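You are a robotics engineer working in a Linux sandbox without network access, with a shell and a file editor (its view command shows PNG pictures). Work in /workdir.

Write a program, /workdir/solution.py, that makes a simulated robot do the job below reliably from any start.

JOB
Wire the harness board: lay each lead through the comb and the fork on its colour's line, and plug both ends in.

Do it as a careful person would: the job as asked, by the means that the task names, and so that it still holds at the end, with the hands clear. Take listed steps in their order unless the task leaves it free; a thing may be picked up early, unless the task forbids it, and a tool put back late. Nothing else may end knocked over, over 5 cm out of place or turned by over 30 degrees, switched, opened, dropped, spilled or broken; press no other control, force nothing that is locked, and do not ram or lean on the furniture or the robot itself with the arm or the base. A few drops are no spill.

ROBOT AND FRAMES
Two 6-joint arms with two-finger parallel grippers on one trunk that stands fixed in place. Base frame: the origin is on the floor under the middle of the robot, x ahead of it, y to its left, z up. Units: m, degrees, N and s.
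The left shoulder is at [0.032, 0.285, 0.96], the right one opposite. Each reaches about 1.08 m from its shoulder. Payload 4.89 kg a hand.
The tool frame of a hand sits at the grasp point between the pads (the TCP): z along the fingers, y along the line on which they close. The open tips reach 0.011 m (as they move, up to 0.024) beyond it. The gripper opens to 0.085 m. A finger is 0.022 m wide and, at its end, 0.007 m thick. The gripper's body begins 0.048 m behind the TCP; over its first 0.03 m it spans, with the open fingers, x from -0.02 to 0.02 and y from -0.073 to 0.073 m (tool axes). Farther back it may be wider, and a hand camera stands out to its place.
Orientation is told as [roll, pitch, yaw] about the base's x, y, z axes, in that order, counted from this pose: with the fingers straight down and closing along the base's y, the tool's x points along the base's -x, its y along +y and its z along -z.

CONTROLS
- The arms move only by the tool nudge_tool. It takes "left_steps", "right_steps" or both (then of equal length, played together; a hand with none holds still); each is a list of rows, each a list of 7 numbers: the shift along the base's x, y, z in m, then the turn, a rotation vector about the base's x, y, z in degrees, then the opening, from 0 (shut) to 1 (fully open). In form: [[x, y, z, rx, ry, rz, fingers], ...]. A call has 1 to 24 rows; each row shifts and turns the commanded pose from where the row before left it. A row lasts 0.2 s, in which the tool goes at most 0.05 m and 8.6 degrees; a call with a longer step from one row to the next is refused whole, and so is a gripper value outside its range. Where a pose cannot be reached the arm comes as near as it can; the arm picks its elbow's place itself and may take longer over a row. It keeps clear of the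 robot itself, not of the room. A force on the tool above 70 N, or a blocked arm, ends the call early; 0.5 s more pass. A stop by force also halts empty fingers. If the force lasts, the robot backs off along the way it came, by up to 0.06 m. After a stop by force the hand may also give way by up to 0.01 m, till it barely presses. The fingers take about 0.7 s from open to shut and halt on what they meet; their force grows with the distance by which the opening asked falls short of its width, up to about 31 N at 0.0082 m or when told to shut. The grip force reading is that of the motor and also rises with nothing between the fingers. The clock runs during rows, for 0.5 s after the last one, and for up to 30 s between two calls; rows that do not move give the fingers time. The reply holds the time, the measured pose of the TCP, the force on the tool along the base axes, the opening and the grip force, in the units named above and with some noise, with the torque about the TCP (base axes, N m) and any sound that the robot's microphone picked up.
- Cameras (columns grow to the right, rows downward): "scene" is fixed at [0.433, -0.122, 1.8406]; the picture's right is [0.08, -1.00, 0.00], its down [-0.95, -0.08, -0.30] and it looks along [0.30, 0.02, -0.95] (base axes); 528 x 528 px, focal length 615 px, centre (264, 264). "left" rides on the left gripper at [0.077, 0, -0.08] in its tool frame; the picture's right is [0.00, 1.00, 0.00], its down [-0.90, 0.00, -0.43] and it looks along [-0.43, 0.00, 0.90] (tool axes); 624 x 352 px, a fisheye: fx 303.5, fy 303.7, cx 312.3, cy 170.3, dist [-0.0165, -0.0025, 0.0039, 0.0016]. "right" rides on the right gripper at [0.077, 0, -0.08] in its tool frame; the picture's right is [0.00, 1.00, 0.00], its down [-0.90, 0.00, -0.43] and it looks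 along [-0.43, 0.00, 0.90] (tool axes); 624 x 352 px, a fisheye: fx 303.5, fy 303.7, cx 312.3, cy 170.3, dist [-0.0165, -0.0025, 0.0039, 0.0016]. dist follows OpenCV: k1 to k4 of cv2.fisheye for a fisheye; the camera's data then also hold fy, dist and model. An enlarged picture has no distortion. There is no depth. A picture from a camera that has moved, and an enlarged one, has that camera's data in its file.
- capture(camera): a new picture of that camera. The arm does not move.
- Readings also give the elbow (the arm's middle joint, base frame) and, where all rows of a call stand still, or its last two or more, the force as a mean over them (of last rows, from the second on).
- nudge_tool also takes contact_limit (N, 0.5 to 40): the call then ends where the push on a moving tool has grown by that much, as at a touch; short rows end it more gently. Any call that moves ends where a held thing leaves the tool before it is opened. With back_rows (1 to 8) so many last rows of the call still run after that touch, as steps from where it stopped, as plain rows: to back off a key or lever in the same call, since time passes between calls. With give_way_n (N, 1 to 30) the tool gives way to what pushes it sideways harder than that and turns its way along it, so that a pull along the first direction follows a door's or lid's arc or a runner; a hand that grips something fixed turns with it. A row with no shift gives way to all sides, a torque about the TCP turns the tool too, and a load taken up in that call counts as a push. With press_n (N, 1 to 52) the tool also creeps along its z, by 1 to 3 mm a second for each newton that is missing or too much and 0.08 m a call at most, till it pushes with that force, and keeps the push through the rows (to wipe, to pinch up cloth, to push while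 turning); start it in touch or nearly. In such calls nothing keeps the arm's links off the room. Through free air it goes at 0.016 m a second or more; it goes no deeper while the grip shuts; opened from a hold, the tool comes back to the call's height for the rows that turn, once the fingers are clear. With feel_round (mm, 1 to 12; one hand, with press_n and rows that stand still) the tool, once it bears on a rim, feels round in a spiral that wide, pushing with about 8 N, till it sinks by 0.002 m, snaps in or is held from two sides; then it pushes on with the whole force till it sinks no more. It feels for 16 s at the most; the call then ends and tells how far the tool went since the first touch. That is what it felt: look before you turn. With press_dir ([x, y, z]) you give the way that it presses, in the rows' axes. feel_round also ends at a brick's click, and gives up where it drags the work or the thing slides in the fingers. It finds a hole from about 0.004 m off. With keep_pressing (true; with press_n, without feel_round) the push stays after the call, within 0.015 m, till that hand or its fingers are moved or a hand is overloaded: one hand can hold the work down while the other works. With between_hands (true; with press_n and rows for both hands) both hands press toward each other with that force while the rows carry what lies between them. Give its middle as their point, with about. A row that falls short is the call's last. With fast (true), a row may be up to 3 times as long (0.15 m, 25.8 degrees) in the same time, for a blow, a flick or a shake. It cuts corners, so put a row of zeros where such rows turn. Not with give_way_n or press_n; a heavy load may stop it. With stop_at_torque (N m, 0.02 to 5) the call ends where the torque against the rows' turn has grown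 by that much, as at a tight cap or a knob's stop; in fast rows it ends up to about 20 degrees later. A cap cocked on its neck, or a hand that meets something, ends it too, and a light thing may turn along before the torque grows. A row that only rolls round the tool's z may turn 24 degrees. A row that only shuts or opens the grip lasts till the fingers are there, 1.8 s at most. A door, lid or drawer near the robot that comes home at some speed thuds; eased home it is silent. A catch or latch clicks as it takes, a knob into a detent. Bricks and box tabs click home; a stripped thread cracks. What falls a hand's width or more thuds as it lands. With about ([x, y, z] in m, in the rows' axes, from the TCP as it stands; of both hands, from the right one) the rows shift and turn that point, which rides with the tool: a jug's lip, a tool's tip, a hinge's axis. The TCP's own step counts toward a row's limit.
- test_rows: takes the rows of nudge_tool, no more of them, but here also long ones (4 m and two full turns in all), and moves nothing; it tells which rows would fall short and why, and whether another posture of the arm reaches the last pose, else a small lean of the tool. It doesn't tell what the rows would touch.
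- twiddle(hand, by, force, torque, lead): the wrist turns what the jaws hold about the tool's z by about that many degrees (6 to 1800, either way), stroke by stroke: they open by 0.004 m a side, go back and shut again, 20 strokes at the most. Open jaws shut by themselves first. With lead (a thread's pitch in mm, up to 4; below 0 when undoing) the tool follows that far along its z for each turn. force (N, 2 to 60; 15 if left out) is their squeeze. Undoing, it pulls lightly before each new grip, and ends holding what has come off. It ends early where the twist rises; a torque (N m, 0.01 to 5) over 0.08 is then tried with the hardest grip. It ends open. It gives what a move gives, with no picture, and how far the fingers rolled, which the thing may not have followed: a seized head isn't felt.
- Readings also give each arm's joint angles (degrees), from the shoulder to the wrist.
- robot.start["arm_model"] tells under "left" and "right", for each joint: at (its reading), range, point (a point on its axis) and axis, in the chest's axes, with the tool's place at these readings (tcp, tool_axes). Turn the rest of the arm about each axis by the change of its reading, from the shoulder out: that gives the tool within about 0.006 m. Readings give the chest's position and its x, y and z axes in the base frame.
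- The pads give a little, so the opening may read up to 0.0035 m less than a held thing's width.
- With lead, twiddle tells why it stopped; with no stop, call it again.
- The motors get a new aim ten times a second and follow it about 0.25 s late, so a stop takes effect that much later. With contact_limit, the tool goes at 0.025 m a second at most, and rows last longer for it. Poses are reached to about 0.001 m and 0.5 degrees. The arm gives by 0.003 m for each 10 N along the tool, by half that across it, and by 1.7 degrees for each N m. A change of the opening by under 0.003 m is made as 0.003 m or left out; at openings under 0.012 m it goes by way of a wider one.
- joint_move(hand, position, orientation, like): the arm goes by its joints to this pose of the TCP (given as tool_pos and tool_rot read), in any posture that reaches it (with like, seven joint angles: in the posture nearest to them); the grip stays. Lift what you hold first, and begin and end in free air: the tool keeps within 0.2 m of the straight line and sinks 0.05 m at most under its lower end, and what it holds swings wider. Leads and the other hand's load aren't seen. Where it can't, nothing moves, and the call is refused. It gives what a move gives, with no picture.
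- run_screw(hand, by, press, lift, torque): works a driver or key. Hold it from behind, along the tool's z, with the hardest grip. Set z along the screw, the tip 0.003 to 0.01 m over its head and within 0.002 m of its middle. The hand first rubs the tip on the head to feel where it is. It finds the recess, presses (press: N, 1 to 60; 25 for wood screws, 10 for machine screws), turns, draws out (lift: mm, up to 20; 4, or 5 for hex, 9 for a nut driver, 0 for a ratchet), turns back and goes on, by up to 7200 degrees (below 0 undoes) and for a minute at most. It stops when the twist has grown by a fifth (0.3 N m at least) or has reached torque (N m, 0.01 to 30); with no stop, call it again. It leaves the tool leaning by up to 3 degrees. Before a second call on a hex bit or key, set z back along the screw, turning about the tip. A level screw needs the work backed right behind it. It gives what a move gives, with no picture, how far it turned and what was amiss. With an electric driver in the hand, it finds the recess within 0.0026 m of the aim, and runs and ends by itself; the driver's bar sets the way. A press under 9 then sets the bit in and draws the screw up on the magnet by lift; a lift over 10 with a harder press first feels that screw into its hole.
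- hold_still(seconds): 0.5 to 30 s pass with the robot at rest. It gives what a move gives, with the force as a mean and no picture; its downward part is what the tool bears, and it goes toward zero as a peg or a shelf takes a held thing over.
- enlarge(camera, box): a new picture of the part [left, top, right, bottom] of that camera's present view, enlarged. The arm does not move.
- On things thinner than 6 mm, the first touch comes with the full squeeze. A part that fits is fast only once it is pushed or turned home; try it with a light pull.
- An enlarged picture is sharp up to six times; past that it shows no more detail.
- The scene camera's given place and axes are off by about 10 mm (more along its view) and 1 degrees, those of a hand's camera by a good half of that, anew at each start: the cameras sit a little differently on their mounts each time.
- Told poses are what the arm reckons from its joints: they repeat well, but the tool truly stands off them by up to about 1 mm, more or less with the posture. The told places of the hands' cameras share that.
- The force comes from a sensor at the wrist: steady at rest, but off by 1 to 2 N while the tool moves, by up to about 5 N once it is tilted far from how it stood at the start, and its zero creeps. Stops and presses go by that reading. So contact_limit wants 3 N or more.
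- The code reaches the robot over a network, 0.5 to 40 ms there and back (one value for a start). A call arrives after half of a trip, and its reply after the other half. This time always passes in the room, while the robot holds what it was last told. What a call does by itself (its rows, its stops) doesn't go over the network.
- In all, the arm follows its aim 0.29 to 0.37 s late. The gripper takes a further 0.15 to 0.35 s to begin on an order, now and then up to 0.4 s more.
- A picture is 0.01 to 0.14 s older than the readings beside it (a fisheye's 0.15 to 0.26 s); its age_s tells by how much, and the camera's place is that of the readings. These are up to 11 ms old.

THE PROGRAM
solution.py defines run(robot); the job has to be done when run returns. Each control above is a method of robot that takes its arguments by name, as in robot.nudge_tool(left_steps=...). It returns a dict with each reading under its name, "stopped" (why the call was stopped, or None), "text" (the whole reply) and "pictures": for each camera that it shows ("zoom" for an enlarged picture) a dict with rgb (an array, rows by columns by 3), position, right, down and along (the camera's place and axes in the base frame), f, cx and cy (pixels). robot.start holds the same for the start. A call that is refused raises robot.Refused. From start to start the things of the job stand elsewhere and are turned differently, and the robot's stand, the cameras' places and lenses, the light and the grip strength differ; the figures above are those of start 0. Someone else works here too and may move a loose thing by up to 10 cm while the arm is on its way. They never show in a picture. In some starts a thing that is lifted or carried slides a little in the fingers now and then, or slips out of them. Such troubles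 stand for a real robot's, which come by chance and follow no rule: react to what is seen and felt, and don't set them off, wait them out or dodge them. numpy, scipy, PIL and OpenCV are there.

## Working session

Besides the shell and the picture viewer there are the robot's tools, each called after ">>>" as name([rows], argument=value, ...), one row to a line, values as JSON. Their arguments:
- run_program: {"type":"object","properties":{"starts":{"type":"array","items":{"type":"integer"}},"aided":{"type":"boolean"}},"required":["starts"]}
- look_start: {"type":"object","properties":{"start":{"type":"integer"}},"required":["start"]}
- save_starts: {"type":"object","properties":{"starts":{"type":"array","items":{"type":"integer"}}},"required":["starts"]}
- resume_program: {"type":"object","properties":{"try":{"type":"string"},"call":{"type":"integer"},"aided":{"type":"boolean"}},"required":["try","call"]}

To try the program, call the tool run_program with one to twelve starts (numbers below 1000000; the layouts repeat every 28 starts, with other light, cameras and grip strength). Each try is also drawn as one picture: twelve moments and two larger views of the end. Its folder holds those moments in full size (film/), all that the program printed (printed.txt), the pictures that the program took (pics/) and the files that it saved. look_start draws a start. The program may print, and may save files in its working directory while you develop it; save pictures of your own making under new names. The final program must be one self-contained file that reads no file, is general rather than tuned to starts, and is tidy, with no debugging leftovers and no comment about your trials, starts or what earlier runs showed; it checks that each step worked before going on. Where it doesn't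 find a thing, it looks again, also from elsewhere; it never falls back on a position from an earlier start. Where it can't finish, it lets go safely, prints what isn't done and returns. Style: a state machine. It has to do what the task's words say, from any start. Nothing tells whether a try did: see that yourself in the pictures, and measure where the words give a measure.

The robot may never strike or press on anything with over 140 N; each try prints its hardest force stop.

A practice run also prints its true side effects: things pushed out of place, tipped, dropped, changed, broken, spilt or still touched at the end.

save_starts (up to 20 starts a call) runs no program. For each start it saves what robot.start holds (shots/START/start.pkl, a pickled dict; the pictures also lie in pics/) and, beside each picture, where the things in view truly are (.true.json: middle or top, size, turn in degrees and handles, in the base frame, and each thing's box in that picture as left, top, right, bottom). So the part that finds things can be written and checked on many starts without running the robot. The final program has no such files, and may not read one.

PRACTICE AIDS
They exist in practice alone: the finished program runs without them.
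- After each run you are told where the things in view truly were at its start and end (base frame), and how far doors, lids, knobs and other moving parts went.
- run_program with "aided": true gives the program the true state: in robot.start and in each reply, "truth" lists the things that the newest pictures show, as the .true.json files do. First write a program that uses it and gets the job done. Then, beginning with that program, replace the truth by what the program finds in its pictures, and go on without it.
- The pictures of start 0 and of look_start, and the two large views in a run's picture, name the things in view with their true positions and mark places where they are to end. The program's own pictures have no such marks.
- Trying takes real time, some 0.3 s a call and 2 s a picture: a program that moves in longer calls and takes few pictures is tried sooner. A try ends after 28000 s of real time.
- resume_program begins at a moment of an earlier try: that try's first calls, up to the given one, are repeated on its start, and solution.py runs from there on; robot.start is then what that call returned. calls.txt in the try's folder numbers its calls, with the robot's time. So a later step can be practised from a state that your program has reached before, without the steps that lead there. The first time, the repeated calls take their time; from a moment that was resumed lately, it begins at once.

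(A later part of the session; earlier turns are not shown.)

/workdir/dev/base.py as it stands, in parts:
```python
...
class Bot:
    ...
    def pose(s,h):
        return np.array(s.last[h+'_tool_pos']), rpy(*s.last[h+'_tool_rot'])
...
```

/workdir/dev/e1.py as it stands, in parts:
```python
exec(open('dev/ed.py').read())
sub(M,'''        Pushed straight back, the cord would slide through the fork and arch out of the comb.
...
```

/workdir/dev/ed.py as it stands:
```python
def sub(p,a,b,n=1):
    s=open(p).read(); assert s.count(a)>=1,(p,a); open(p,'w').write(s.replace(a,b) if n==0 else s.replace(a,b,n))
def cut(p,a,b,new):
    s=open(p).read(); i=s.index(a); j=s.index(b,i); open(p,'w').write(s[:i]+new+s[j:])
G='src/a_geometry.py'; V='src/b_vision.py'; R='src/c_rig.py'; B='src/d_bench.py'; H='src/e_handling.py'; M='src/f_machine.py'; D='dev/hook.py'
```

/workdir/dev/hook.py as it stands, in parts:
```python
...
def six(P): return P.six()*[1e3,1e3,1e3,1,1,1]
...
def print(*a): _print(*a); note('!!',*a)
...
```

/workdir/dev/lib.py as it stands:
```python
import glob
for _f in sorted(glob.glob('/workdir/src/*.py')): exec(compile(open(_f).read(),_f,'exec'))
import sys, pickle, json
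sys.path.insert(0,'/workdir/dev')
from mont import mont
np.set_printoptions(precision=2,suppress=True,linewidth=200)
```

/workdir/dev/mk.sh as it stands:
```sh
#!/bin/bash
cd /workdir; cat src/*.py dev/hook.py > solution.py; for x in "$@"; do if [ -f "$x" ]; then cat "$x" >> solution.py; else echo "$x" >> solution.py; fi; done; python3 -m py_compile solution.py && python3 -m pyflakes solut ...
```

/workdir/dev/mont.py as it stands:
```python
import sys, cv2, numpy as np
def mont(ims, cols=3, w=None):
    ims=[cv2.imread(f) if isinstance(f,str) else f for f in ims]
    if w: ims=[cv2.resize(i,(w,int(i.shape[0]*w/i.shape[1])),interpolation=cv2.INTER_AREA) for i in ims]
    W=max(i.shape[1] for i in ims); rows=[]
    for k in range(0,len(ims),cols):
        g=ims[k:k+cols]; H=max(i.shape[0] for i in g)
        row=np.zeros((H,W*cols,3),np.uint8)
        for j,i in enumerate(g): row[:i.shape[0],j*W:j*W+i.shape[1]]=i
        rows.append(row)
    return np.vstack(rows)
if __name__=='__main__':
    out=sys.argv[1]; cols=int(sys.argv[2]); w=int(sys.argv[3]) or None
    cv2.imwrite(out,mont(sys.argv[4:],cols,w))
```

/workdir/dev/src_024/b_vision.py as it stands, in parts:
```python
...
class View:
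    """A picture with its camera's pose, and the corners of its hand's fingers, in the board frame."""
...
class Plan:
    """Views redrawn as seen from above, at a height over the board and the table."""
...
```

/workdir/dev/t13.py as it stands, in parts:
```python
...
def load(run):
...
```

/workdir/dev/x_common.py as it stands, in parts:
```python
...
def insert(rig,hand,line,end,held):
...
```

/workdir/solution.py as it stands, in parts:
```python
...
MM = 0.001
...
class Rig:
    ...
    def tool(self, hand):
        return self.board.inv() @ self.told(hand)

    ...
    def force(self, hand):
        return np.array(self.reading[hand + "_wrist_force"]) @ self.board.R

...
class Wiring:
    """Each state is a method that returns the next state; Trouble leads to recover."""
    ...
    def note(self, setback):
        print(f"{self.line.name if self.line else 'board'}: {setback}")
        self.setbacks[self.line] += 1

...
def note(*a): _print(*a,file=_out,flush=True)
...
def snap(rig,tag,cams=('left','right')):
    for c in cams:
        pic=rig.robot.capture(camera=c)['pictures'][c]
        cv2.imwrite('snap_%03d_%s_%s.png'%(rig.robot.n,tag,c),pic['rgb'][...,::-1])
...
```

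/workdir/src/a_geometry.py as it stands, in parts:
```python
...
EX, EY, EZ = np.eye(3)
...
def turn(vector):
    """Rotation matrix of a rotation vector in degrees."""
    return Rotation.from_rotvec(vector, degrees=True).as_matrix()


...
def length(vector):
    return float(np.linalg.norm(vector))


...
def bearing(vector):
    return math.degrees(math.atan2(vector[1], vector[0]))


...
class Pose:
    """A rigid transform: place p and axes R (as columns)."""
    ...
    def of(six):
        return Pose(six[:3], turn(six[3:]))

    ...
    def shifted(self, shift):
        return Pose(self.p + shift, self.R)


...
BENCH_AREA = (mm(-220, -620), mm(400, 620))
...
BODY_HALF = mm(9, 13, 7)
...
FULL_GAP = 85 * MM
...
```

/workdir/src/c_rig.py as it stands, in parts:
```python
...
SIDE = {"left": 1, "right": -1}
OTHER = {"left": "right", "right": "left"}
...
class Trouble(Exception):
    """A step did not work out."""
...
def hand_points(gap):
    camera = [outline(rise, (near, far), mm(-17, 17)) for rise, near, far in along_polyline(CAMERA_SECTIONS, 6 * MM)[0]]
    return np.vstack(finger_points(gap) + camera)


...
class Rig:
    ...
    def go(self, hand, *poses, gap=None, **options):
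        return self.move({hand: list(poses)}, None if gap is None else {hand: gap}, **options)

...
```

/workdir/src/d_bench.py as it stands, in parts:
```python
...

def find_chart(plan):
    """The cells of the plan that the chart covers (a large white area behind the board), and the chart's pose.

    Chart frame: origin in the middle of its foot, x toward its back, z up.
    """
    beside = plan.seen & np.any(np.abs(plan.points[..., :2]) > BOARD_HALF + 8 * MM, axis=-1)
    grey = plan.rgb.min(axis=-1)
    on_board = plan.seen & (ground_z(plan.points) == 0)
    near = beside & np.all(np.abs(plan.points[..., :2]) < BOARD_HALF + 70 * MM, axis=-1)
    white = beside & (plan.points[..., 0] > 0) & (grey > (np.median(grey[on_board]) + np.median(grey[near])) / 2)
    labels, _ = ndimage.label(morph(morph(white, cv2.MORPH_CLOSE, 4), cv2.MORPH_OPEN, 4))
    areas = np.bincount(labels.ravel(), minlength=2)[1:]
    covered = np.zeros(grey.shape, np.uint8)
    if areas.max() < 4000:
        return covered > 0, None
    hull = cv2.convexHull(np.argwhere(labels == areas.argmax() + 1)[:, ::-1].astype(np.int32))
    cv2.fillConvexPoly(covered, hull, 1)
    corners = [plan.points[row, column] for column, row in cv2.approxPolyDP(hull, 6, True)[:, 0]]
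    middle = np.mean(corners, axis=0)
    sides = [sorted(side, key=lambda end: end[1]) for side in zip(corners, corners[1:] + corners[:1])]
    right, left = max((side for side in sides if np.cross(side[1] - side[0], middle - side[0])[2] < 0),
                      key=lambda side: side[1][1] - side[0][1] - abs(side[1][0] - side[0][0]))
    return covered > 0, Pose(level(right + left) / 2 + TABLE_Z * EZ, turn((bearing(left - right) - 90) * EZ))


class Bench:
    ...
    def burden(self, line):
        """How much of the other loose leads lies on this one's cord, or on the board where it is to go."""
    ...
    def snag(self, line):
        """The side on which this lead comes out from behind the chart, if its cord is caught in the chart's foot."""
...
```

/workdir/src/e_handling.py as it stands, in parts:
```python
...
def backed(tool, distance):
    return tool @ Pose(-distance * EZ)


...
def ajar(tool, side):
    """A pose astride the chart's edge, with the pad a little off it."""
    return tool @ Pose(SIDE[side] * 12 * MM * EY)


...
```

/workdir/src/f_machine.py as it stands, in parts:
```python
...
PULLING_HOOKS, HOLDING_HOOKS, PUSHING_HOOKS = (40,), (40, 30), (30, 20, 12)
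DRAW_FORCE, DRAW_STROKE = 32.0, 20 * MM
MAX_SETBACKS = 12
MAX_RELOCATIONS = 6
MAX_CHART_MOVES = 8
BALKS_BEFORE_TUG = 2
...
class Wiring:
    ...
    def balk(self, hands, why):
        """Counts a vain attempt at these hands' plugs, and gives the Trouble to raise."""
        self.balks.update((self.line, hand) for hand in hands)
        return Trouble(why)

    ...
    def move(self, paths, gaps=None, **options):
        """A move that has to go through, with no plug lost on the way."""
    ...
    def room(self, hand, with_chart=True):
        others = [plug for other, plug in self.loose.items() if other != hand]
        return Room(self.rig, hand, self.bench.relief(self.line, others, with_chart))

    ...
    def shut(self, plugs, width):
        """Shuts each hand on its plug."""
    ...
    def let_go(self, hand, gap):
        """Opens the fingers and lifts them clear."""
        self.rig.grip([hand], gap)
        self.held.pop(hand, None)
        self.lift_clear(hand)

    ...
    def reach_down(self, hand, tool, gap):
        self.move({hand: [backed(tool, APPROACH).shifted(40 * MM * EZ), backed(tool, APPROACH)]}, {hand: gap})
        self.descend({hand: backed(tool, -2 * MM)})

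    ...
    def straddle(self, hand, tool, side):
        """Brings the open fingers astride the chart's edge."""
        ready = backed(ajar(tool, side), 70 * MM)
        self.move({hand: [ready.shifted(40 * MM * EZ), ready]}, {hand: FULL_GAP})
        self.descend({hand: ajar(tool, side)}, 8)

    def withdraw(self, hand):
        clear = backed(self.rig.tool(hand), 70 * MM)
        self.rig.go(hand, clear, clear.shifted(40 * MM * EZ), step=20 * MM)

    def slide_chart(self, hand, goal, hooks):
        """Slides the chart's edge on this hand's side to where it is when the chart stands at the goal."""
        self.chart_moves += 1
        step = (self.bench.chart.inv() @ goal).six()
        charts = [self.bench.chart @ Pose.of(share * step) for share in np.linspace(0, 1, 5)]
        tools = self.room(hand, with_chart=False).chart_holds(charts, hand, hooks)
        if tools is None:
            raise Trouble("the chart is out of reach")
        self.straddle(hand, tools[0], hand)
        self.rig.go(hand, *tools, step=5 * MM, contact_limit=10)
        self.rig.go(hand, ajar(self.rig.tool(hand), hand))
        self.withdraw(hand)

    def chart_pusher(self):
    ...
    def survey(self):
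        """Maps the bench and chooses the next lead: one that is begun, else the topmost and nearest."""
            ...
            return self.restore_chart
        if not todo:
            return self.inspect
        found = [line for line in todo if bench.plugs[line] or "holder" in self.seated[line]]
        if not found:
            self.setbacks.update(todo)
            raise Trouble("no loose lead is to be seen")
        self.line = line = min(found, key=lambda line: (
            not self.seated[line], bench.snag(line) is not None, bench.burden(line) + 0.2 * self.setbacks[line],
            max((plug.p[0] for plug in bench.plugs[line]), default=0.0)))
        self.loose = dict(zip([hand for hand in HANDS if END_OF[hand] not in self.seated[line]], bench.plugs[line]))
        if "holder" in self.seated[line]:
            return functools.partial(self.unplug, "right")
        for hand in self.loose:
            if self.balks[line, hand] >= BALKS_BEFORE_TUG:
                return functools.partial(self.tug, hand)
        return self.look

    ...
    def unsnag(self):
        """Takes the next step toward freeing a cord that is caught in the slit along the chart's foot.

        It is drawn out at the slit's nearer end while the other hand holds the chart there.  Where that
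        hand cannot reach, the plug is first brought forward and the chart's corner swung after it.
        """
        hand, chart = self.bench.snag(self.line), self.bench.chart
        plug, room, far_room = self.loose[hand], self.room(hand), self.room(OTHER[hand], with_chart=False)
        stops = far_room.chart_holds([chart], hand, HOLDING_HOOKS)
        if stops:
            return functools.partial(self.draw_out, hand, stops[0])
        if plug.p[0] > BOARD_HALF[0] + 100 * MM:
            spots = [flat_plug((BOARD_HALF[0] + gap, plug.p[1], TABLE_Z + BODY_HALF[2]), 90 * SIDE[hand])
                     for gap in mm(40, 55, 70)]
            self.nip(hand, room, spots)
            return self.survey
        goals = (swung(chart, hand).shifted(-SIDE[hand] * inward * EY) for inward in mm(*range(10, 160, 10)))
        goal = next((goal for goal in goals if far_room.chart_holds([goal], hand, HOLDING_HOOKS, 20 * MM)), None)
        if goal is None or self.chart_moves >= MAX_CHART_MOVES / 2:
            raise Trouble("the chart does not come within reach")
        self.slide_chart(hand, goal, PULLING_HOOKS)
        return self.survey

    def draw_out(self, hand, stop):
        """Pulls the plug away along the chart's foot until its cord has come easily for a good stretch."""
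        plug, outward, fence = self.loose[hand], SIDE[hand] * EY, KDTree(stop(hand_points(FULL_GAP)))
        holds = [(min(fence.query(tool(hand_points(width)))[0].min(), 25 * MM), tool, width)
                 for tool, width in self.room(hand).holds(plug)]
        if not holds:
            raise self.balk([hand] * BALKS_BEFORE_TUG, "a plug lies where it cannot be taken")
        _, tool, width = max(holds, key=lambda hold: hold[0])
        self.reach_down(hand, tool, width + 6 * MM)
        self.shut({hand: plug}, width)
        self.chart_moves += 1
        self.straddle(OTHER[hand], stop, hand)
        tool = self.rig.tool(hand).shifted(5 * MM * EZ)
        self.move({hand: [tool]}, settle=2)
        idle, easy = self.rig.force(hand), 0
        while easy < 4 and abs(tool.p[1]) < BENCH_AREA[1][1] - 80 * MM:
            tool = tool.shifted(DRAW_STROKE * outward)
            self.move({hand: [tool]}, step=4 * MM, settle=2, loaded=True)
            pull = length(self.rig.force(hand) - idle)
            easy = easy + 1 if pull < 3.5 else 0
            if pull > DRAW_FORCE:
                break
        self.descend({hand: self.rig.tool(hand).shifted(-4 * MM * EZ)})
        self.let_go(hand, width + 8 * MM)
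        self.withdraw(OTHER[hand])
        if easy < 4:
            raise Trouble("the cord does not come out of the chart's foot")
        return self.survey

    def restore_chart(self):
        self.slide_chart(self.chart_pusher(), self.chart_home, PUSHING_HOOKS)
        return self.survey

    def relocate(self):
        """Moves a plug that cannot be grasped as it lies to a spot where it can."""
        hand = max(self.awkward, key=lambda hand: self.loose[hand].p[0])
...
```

View /workdir/view/a.png

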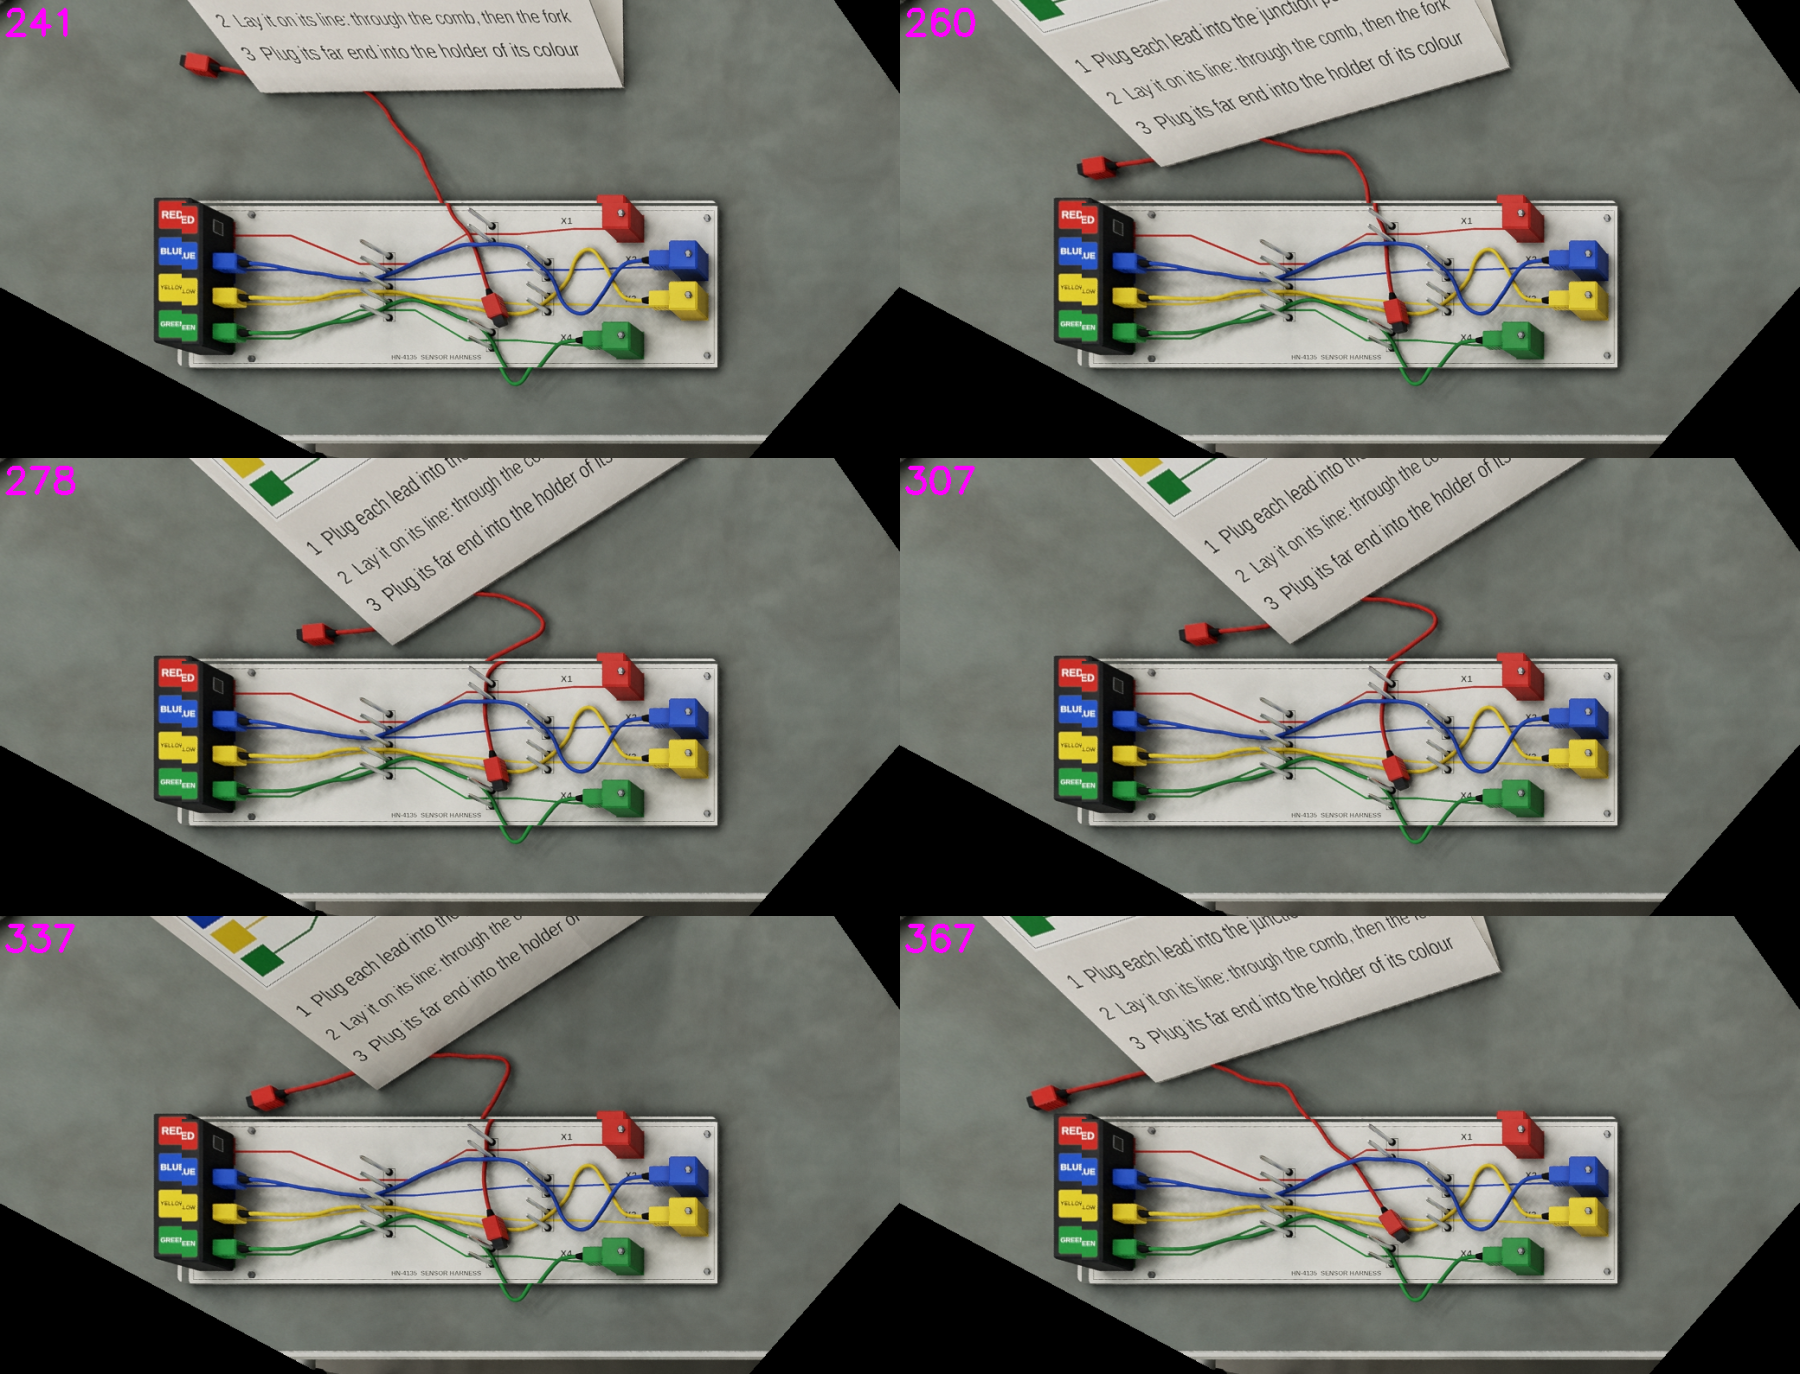

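```bash
cd /workdir && cat > dev/x13.py <<'EOF'
ABORT=100; TMAX=5000
_mv2=Wiring.move
def _m(s,paths,gaps=None,**k):
    try: _mv2(s,paths,gaps,**k)
    finally:
        if k.get('step')==4*MM or (k.get('settle')==2 and s.held):
            snap(s.rig,'d',('right',)); note('      right F',s.rig.force('right'),s.rig.tool('right').p*1e3)
Wiring.move=_m
_cnt=[0]
def STOP(name,w):
    if name=='survey': _cnt[0]+=1
    return name=='look' and _cnt[0]>=2
RESUME=('028_start3',317)
_init=Wiring.__init__
EOF
bash dev/mk.sh dev/x13.py && tail -5 solution.py
```

```text
def STOP(name,w):
    if name=='survey': _cnt[0]+=1
    return name=='look' and _cnt[0]>=2
RESUME=('028_start3',317)
_init=Wiring.__init__
```

>>> resume_program(try="028_start3", call=317)

```text
start 3: the program ran to its end; ended at 466 s after 62 calls; force stops 0; side effects: none; picture: runs/031_start3/film.png
truly, at the start (base frame, m): sensor lead middle [1.022, 0.003, 0.745]; lead plug middle [1.082, 0.236, 0.747], turned -10.0 degrees; lead plug middle [0.979, -0.231, 0.747], turned -176.0 degrees; sensor lead middle [1.013, -0.065, 0.743]; lead plug middle [1.008, 0.214, 0.747], turned -7.0 degrees; lead plug middle [1.016, -0.342, 0.747], turned 162.0 degrees; sensor lead middle [0.963, -0.082, 0.743]; lead plug middle [0.953, 0.2, 0.747], turned 2.0 degrees; lead plug middle [0.973, -0.364, 0.747], turned -178.0 degrees; sensor lead middle [0.719, -0.122, 0.743]; lead plug middle [0.724, 0.123, 0.747], turned -1.0 degrees; lead plug middle [0.713, -0.366, 0.747], turned 179.0 degrees
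truly, at the end (base frame, m): sensor lead middle [0.957, -0.008, 0.755]; lead plug middle [0.954, 0.189, 0.747], turned -165.0 degrees; lead plug middle [0.793, -0.101, 0.765], turned -81.0 degrees; sensor lead middle [0.844, -0.07, 0.76]; lead plug middle [0.848, 0.192, 0.771], turned 0.0 degrees; lead plug middle [0.851, -0.302, 0.771], turned -180.0 degrees; sensor lead middle [0.819, -0.074, 0.758]; lead plug middle [0.808, 0.192, 0.771], turned 1.0 degrees; lead plug middle [0.805, -0.302, 0.771], turned 180.0 degrees; sensor lead middle [0.77, -0.031, 0.759]; lead plug middle [0.768, 0.192, 0.772], turned 0.0 degrees; lead plug middle [0.76, -0.227, 0.771], turned -180.0 degrees
red: a plug has slipped out of the fingers
red: a plug lies where it cannot be taken
red: a cord lies where it cannot be taken
```

```bash
cd /workdir && cut -c1-180 runs/031_start3/out.txt; ls runs/031_start3; python3 - <<'EOF'
import sys; sys.path.insert(0,'dev')
from lib import *
import glob
fs=sorted(glob.glob('runs/031_start3/snap*'))
ims=[cv2.imread(f) for f in fs]
cv2.imwrite('view/a.png',mont(ims,3,624))
EOF
```

```text
== n317 t0 look red
       mv n318 l [116.  177.4  80.2] err [-0.7  0.7  0.7] F [-0.2 -0.1  0.1] gap 24.8
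     best_plug_fit n319 [126.  170.5  -4.3  -1.9   1.1   7.5] share 1.00
== n319 t403 unsnag red
== n319 t403 draw_out red
       mv n321 l [126.7 184.9  34.6] err [1.7 0.5 2.7] F [0.1 0.9 0.6] gap 24.8
       mv n322 l [124.7 178.2  14. ] err [-0.8  0.2 -1.1] F [0.3 0.7 1.3] gap 24.8
       mv n323 l [124.8 178.2  14.2] err [ 0.1 -0.   0.2] F [0.6 0.7 1.1] gap 17.9
       mv n324 r [106.5  60.1  98.7] err [ 0.5 -0.6  0.1] F [ 0.7 -0.5 -0.4] gap 85.1
       mv n325 r [145.6  54.8  41.3] err [-0.2 -0.7  0.1] F [ 0.7  0.3 -0.3] gap 85.1
       mv n326 l [124.7 177.9  18.5] err [-0.   0.  -0.7] F [ 0.3  0.9 -0.3] gap 17.9
      right F [ 0.3  0.5 -0.1] [145.6  55.   41.4]
       mv n328 l [124.2 193.9  19.3] err [-0.5 -4.   0.1] F [ 2.1 -8.3 -0.5] gap 17.9
      right F [-1.   8.1 -0.7] [144.   59.3  41.7]
       mv n330 l [124.6 210.1  19.4] err [-0.1 -7.8  0.2] F [  3.8 -15.2  -0.9] gap 17.9
      right F [-2.7 14.6  2.5] [142.6  62.9  44. ]
       mv n332 l [125.2 230.6  20. ] err [ 0.5 -7.3  0.8] F [  3.7 -15.1  -0.1] gap 17.9
      right F [-3.7 14.7  1.9] [142.4  62.5  43.1]
       mv n334 l [124.9 249.5  19.3] err [ 0.2 -8.4  0.1] F [  3.  -17.1   0.2] gap 17.9
      right F [-3.  16.2  1.2] [142.1  63.7  42.5]
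       mv n336 l [124.2 265.1  19.7] err [ -0.4 -12.8   0.5] F [  3.5 -25.8   0.7] gap 17.9
      right F [-2.5 21.2 -0.5] [141.6  66.1  42.5]
     n338 stopped in row 7 (left hand): the held thing left the tool; the commanded pose is now the  | None
       mv n338 l [125.2 297.4  19.5] err [ 0.6 -0.5  0.3] F [0.1 1.2 0.3] gap 0.0
      right F [ 1.1  1.4 -0.5] [145.5  54.9  41.6]
!! red: a plug has slipped out of the fingers
== n339 t437 recover red
       mv n340 l [124.8 302.   30.4] err [-0.   0.3 -0.3] F [ 0.   0.5 -0.5] gap 0.0
       mv n341 l [124.8 302.   30.7] err [-0.   0.   0.3] F [ 0.1  0.5 -0.3] gap 24.8
       mv n342 l [124.1 311.   83.8] err [ 0.1  0.1 -1.2] F [-0.5  0.7 -0.4] gap 24.8
       mv n343 r [138.9  56.1  51.1] err [ 0.2  0.2 -0.1] F [ 1.4  0.6 -0.8] gap 85.1
       mv n344 r [139.   56.1  51.3] err [ 0.1 -0.   0.2] F [ 1.4  1.2 -0.4] gap 85.1
       mv n345 r [124.   58.4  85. ] err [-0.6  0.4  0. ] F [ 0.6  0.7 -1.1] gap 85.1
== n345 t443 survey red
       mv n346 l [-448.   549.9  297. ] err [-0.8 -0.3 -0.9] F [ 0.1 -0.2 -0.7] gap 24.8 r [-448.8 -450.8  297.2] err [-1.  -1.  -0.7] F [ 0.8  0.3 -0.3] gap 25.3
   bench {'red': ([[125, 240, 108], [-31, -47, 180]], 0.0)} chart [278.  293.5 -34. ] ['red']
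== n355 t447 look red
       mv n357 r [-30.6 -46.7  92.5] err [0.2 0.1 0.5] F [ 0.4 -0.  -0.5] gap 25.3
     best_plug_fit n358 [-35.2 -50.   12.5  11.2   6.3  98.6] share 1.00
== n358 t455 unsnag red
== n358 t455 draw_out red
!! red: a plug lies where it cannot be taken
== n358 t455 recover red
== n358 t455 survey red
       mv n360 l [-447.6  550.7  298.2] err [-0.4  0.5  0.3] F [-0.3 -0.1 -0.1] gap 24.8 r [-447.9 -448.5  297.5] err [-0.1  1.3 -0.4] F [ 0.6 -0.1 -0.3] gap 25.3
   bench {'red': ([[125, 240, 108], [-31, -47, 180]], 0.0)} chart [277.5 293.  -34. ] ['red']
== n369 t462 tug red
!! red: a cord lies where it cannot be taken
== n369 t462 recover red
== n369 t462 survey red
       mv n370 l [-447.1  549.6  297.6] err [ 0.1 -0.6 -0.3] F [0.  0.6 0.3] gap 24.8 r [-447.8 -449.7  298.5] err [0.  0.1 0.6] F [-0.2  0.3 -0.6] gap 25.3
   bench {'red': ([[125, 240, 108], [-31, -47, 180]], 0.0)} chart [278.  293.5 -34. ] ['red']
== n379 t465 look red
ABORT
calls.txt
film
film.png
log
out.txt
pics
printed.txt
snap_327_d_right.png
snap_329_d_right.png
snap_331_d_right.png
snap_333_d_right.png
snap_335_d_right.png
snap_337_d_right.png
snap_339_d_right.png
solution.py
```

View /workdir/view/a.png

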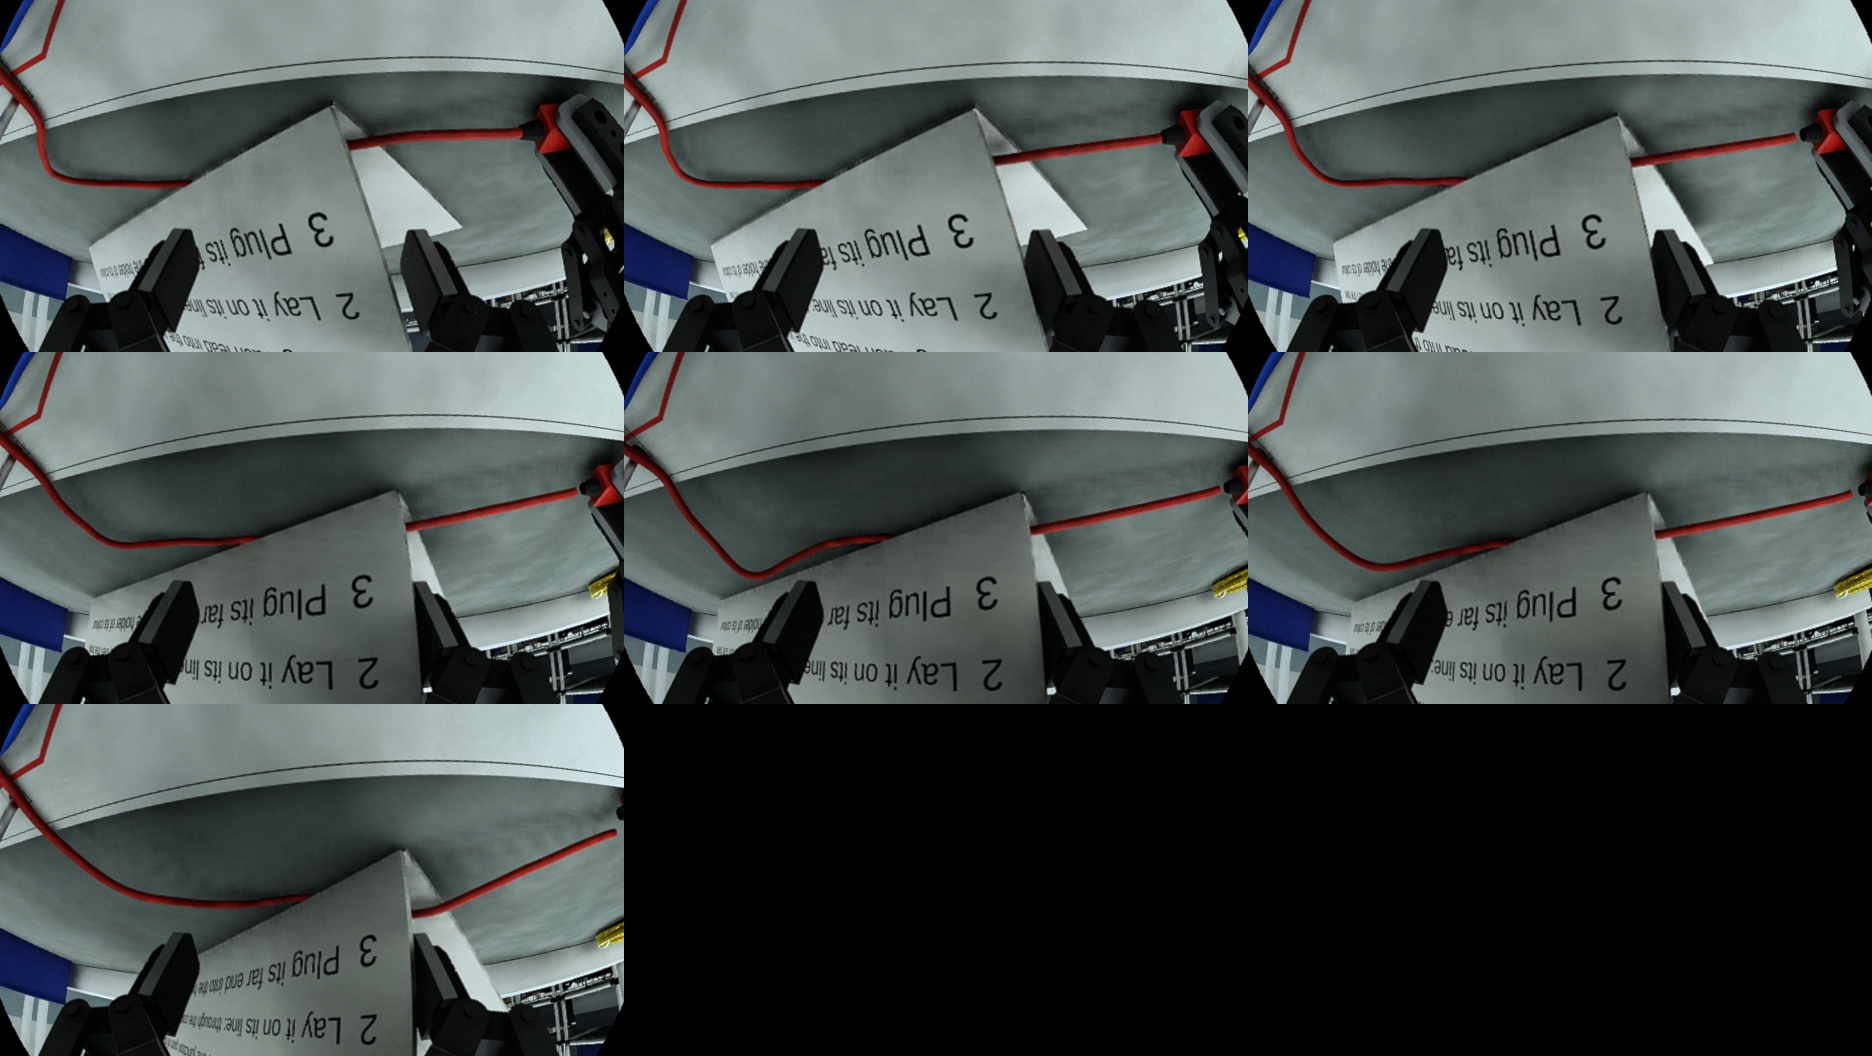

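```bash
cd /workdir && cat > dev/e2.py <<'EOF'
exec(open('dev/ed.py').read())
cut(M,'''    def draw_out(self, hand, stop):''','''    def restore_chart(self):''','''    def draw_out(self, hand, stop):
        """Pulls the plug away along the chart's foot until its cord has come easily for a good stretch.

        A plug held by its flanks is cocked, which keeps it from being drawn out of the fingers.
        """
        plug, fence = self.loose[hand], KDTree(stop(hand_points(FULL_GAP)))
        holds = [(min(fence.query(tool(hand_points(width)))[0].min(), 25 * MM), tool, width)
                 for tool, width in self.room(hand).holds(plug)]
        if not holds:
            raise self.balk([hand] * BALKS_BEFORE_TUG, "a plug lies where it cannot be taken")
        _, tool, width = max(holds, key=lambda hold: hold[0])
        self.reach_down(hand, tool, width + 6 * MM)
        self.shut({hand: plug}, width)
        self.chart_moves += 1
        self.straddle(OTHER[hand], stop, hand)
        start = self.rig.tool(hand).shifted(8 * MM * EZ)
        self.move({hand: [start]}, settle=2)
        idle, easy = self.rig.force(hand), 0.0
        cock = SIDE[hand] * 40 * (width < 2 * BODY_HALF[1])
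        for travel in np.arange(DRAW_STROKE, BENCH_AREA[1][1] - 100 * MM - abs(start.p[1]), DRAW_STROKE):
            tool = start.shifted(SIDE[hand] * travel * EY) @ Pose(R=turn(cock * min(1.0, travel / 0.04) * EZ))
            stopped = self.rig.go(hand, tool, step=3 * MM, settle=2, loaded=True)
            pull = length(self.rig.force(hand) - idle)
            easy = easy + DRAW_STROKE if pull < 3.5 else 0.0
            if stopped or pull > DRAW_FORCE or easy > 55 * MM:
                break
        self.rig.go(hand, self.rig.tool(hand).shifted(-SIDE[hand] * pull * CORD_GIVE * EY), step=5 * MM)
        self.rig.go(hand, self.rig.tool(hand).shifted(-7 * MM * EZ), step=3 * MM, contact_limit=3.5)
        self.let_go(hand, width + 8 * MM)
        self.withdraw(OTHER[hand], hand)
        if easy < 55 * MM:
            raise Trouble("the cord has not come out of the chart's foot")
        return self.survey

''')
sub(M,'''DRAW_FORCE, DRAW_STROKE = 32.0, 20 * MM''','''DRAW_FORCE, DRAW_STROKE, CORD_GIVE = 36.0, 10 * MM, 1.2 * MM''')
sub(M,'''    def withdraw(self, hand):
        clear = backed(self.rig.tool(hand), 70 * MM)
        self.rig.go(hand, clear, clear.shifted(40 * MM * EZ), step=20 * MM)
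''','''    def withdraw(self, hand, side):
        """Takes the fingers off the chart's edge."""
        loose = ajar(self.rig.tool(hand), side)
        self.rig.go(hand, loose, backed(loose, 70 * MM), backed(loose, 70 * MM).shifted(40 * MM * EZ), step=20 * MM)
''')
sub(M,'''        self.rig.go(hand, ajar(self.rig.tool(hand), hand))
        self.withdraw(hand)
''','''        self.withdraw(hand, hand)
''')
sub(M,'''MAX_CHART_MOVES = 8''','''MAX_CHART_PULLS, MAX_CHART_MOVES = 10, 15''')
sub(M,'''self.chart_moves >= MAX_CHART_MOVES / 2''','''self.chart_moves >= MAX_CHART_PULLS''')
sub(M,'''            not self.seated[line], bench.snag(line) is not None, bench.burden(line) + 0.2 * self.setbacks[line],
''','''            not self.seated[line], bench.burden(line) + 0.9 * bool(bench.snag(line)) + 0.2 * self.setbacks[line],
''')
sub(B,'''def find_chart(plan):
    """The cells of the plan that the chart covers (a large white area behind the board), and the chart's pose.

''','''def find_chart(plan, eye):
    """The cells of the plan that the chart covers (a large white area behind the board), and the chart's pose.

    Its foot is the near side of that area that runs across the line of sight from the eye.
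''')
sub(B,'''    right, left = max((side for side in sides if np.cross(side[1] - side[0], middle - side[0])[2] < 0),
                      key=lambda side: side[1][1] - side[0][1] - abs(side[1][0] - side[0][0]))
''','''    upright = turn(bearing(middle - eye) / 2 * EZ)
    right, left = max((side for side in sides if np.cross(side[1] - side[0], middle - side[0])[2] < 0),
                      key=lambda side: np.abs((side[1] - side[0]) @ upright) @ (EY - EX))
''')
sub(B,'''find_chart(plan)
        plan.masks''','''find_chart(plan, views[-1].camera.p)
        plan.masks''')
EOF
python3 dev/e2.py; cat dev/t15.py | head -30; cat > dev/t16.py <<'EOF'
import sys; sys.path.insert(0,'/workdir/dev')
from lib import *
import glob,re
def views(d,n):
    vs=[]
    for k in range(n+2,n+11):
        try: name,(pic,cam,f),tools=pickle.load(open(f'{d}/log/v{k:03d}.pkl','rb'))
        except Exception: break
        if name=='scene': vs.append(View(pic,Pose.of(cam),f))
    return vs
if __name__=='__main__':
  for d in sys.argv[1:]:
    d='/workdir/runs/'+d
    txt=open(d+'/out.txt').read()
    for m in re.finditer(r'== n(\d+) t\d+ survey.*?\n(?:.*mv n.*\n)*.*bench.*chart (\[.*?\])',txt):
        vs=views(d,int(m.group(1)))
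        if not vs: continue
        plan=Plan(vs,*BENCH_AREA,BODY_HALF[2]); c=find_chart(plan,vs[-1].camera.p)[1]
        print(d[-11:],m.group(1),m.group(2),(c.six()*[1e3,1e3,1,1,1,1])[[0,1,5]].round(1), (vs[-1].camera.p*1e3).round())
EOF
python3 dev/t16.py 031_start3 028_start3 028_start5
```

```text
import sys; sys.path.insert(0,'/workdir/dev')
from lib import *
class _R:
    class Refused(Exception): pass
def state(run,n):
    src=open('/workdir/dev/hook.py').read()
    g=dict(globals()); import pickle as _pk; g['_pk']=_pk
    exec(src[src.index('def vdump'):src.index('_enl=')]+'_Bench=Bench.__init__\n'+src[src.index('def _dec'):src.index('RIGKEYS=')],g)
    name,st,rg,sf=_pk.load(open('/workdir/runs/%s/log/s%03d.pkl'%(run,n),'rb'))
    r=_R(); r.start=_pk.load(open('/workdir/runs/%s/log/start.pkl'%run if not __import__('os').path.exists(sf) else sf,'rb'))
    w=Wiring(r); w.__dict__.update(g['_dec'](st)); w.rig.__dict__.update(g['_dec'](rg)); return w
def show(relief,pts=None,name='/workdir/view/a.png',box=None,scale=1):
    h=np.clip((relief.height+0.012)/0.06,0,1); img=cv2.applyColorMap((h*255).astype(np.uint8),cv2.COLORMAP_VIRIDIS)
    img=(0.6*img+0.4*relief.plan.rgb[...,::-1]).astype(np.uint8)
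    img=cv2.resize(img,None,fx=scale,fy=scale,interpolation=cv2.INTER_NEAREST)
    if pts is not None:
        bad=pts[:,2]-relief._under(relief.height,pts)<0.3*MM
        for (u,v),b,z in zip(relief.plan.cells(pts),bad,pts[:,2]):
            if z<0.04: cv2.circle(img,(int((u+.5)*scale),int((v+.5)*scale)),1,(0,0,255) if b else (255,255,255),-1)
    if box is not None:
        c=(relief.plan.cells(np.array([box]))[0]*scale).astype(int); img=img[max(0,c[1]-300):c[1]+300,max(0,c[0]-400):c[0]+400]
    cv2.imwrite(name,img)
/031_start3 345 [278.  293.5 -34. ] [280.  -16.   41.2] [-332. -597.  843.]
/031_start3 369 [278.  293.5 -34. ] [280.  -16.   41.2] [-332. -597.  843.]
/028_start3 14 [227.5   9.5   1.2] [227.5   9.5   1.2] [-332. -597.  843.]
/028_start3 76 [227.5   9.5   1.2] [227.5   9.5   1.2] [-332. -597.  843.]
/028_start3 98 [227.5   9.5   1.2] [227.5   9.5   1.2] [-332. -597.  843.]
/028_start3 147 [227.5   9.5   1.2] [227.5   9.5   1.2] [-332. -597.  843.]
/028_start3 170 [227.5   9.5   1.2] [227.5   9.5   1.2] [-332. -597.  843.]
/028_start3 192 [227.5   9.5   1.2] [227.5   9.5   1.2] [-332. -597.  843.]
/028_start3 241 [227.5   9.5   1.2] [227.5   9.5   1.2] [-332. -597.  843.]
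/028_start3 260 [196.   16.5  16.1] [196.   16.5  16.1] [-332. -597.  843.]
/028_start3 278 [ 227.5 -109.5   32.7] [ 227.5 -109.5   32.7] [-332. -597.  843.]
/028_start3 307 [ 227.5 -107.5   32.4] [ 227.5 -107.5   32.4] [-332. -597.  843.]
/028_start3 337 [220.  -51.5  32. ] [220.  -51.5  32. ] [-332. -597.  843.]
/028_start3 367 [202.5  25.5  18.1] [202.5  25.5  18.1] [-332. -597.  843.]
/028_start3 382 [202.5  25.5  18.1] [202.5  25.5  18.1] [-332. -597.  843.]
/028_start3 397 [202.5  25.5  18.1] [202.5  25.5  18.1] [-332. -597.  843.]
/028_start3 412 [202.5  25.5  18.1] [202.5  25.5  18.1] [-332. -597.  843.]
/028_start3 427 [202.5  25.5  18.1] [202.5  25.5  18.1] [-332. -597.  843.]
/028_start5 14 [264.5  16.  -13.2] [264.5  16.  -13.2] [-330.   97. 1440.]
/028_start5 66 [264.5  16.  -13.2] [264.5  16.  -13.2] [-330.   97. 1440.]
/028_start5 115 [264.5  16.  -13.2] [264.5  16.  -13.2] [-330.   97. 1440.]
/028_start5 167 [264.5  16.  -13.2] [264.5  16.  -13.2] [-330.   97. 1440.]
/028_start5 209 [264.5  16.  -13.2] [264.5  16.  -13.2] [-330.   97. 1440.]
/028_start5 228 [228.5  -0.5 -19.6] [228.5  -0.5 -19.6] [-330.   97. 1440.]
/028_start5 246 [227.5  98.  -32.7] [227.5  98.  -32.7] [-330.   97. 1440.]
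/028_start5 275 [227.   95.5 -31.9] [227.   95.5 -31.9] [-330.   97. 1440.]
/028_start5 305 [231.   95.5 -36.6] [231.   95.5 -36.6] [-330.   97. 1440.]
/028_start5 321 [281.    0.5  -9.4] [281.    0.5  -9.4] [-330.   97. 1440.]
/028_start5 361 [281.    0.5  -9.4] [281.    0.5  -9.4] [-330.   97. 1440.]
/028_start5 391 [281.    0.5  -9.4] [281.    0.5  -9.4] [-330.   97. 1440.]
/028_start5 421 [281.    0.5  -9.4] [281.    0.5  -9.4] [-330.   97. 1440.]
/028_start5 451 [281.    0.5  -9.4] [281.    0.5  -9.4] [-330.   97. 1440.]
/028_start5 492 [281.    0.5  -9.4] [281.    0.5  -9.4] [-330.   97. 1440.]
```

```bash
cd /workdir && bash dev/mk.sh "ABORT=8" "TMAX=1200" && python3 -c "import ast;ast.parse(open('solution.py').read())"
```

```text
(no output)
```

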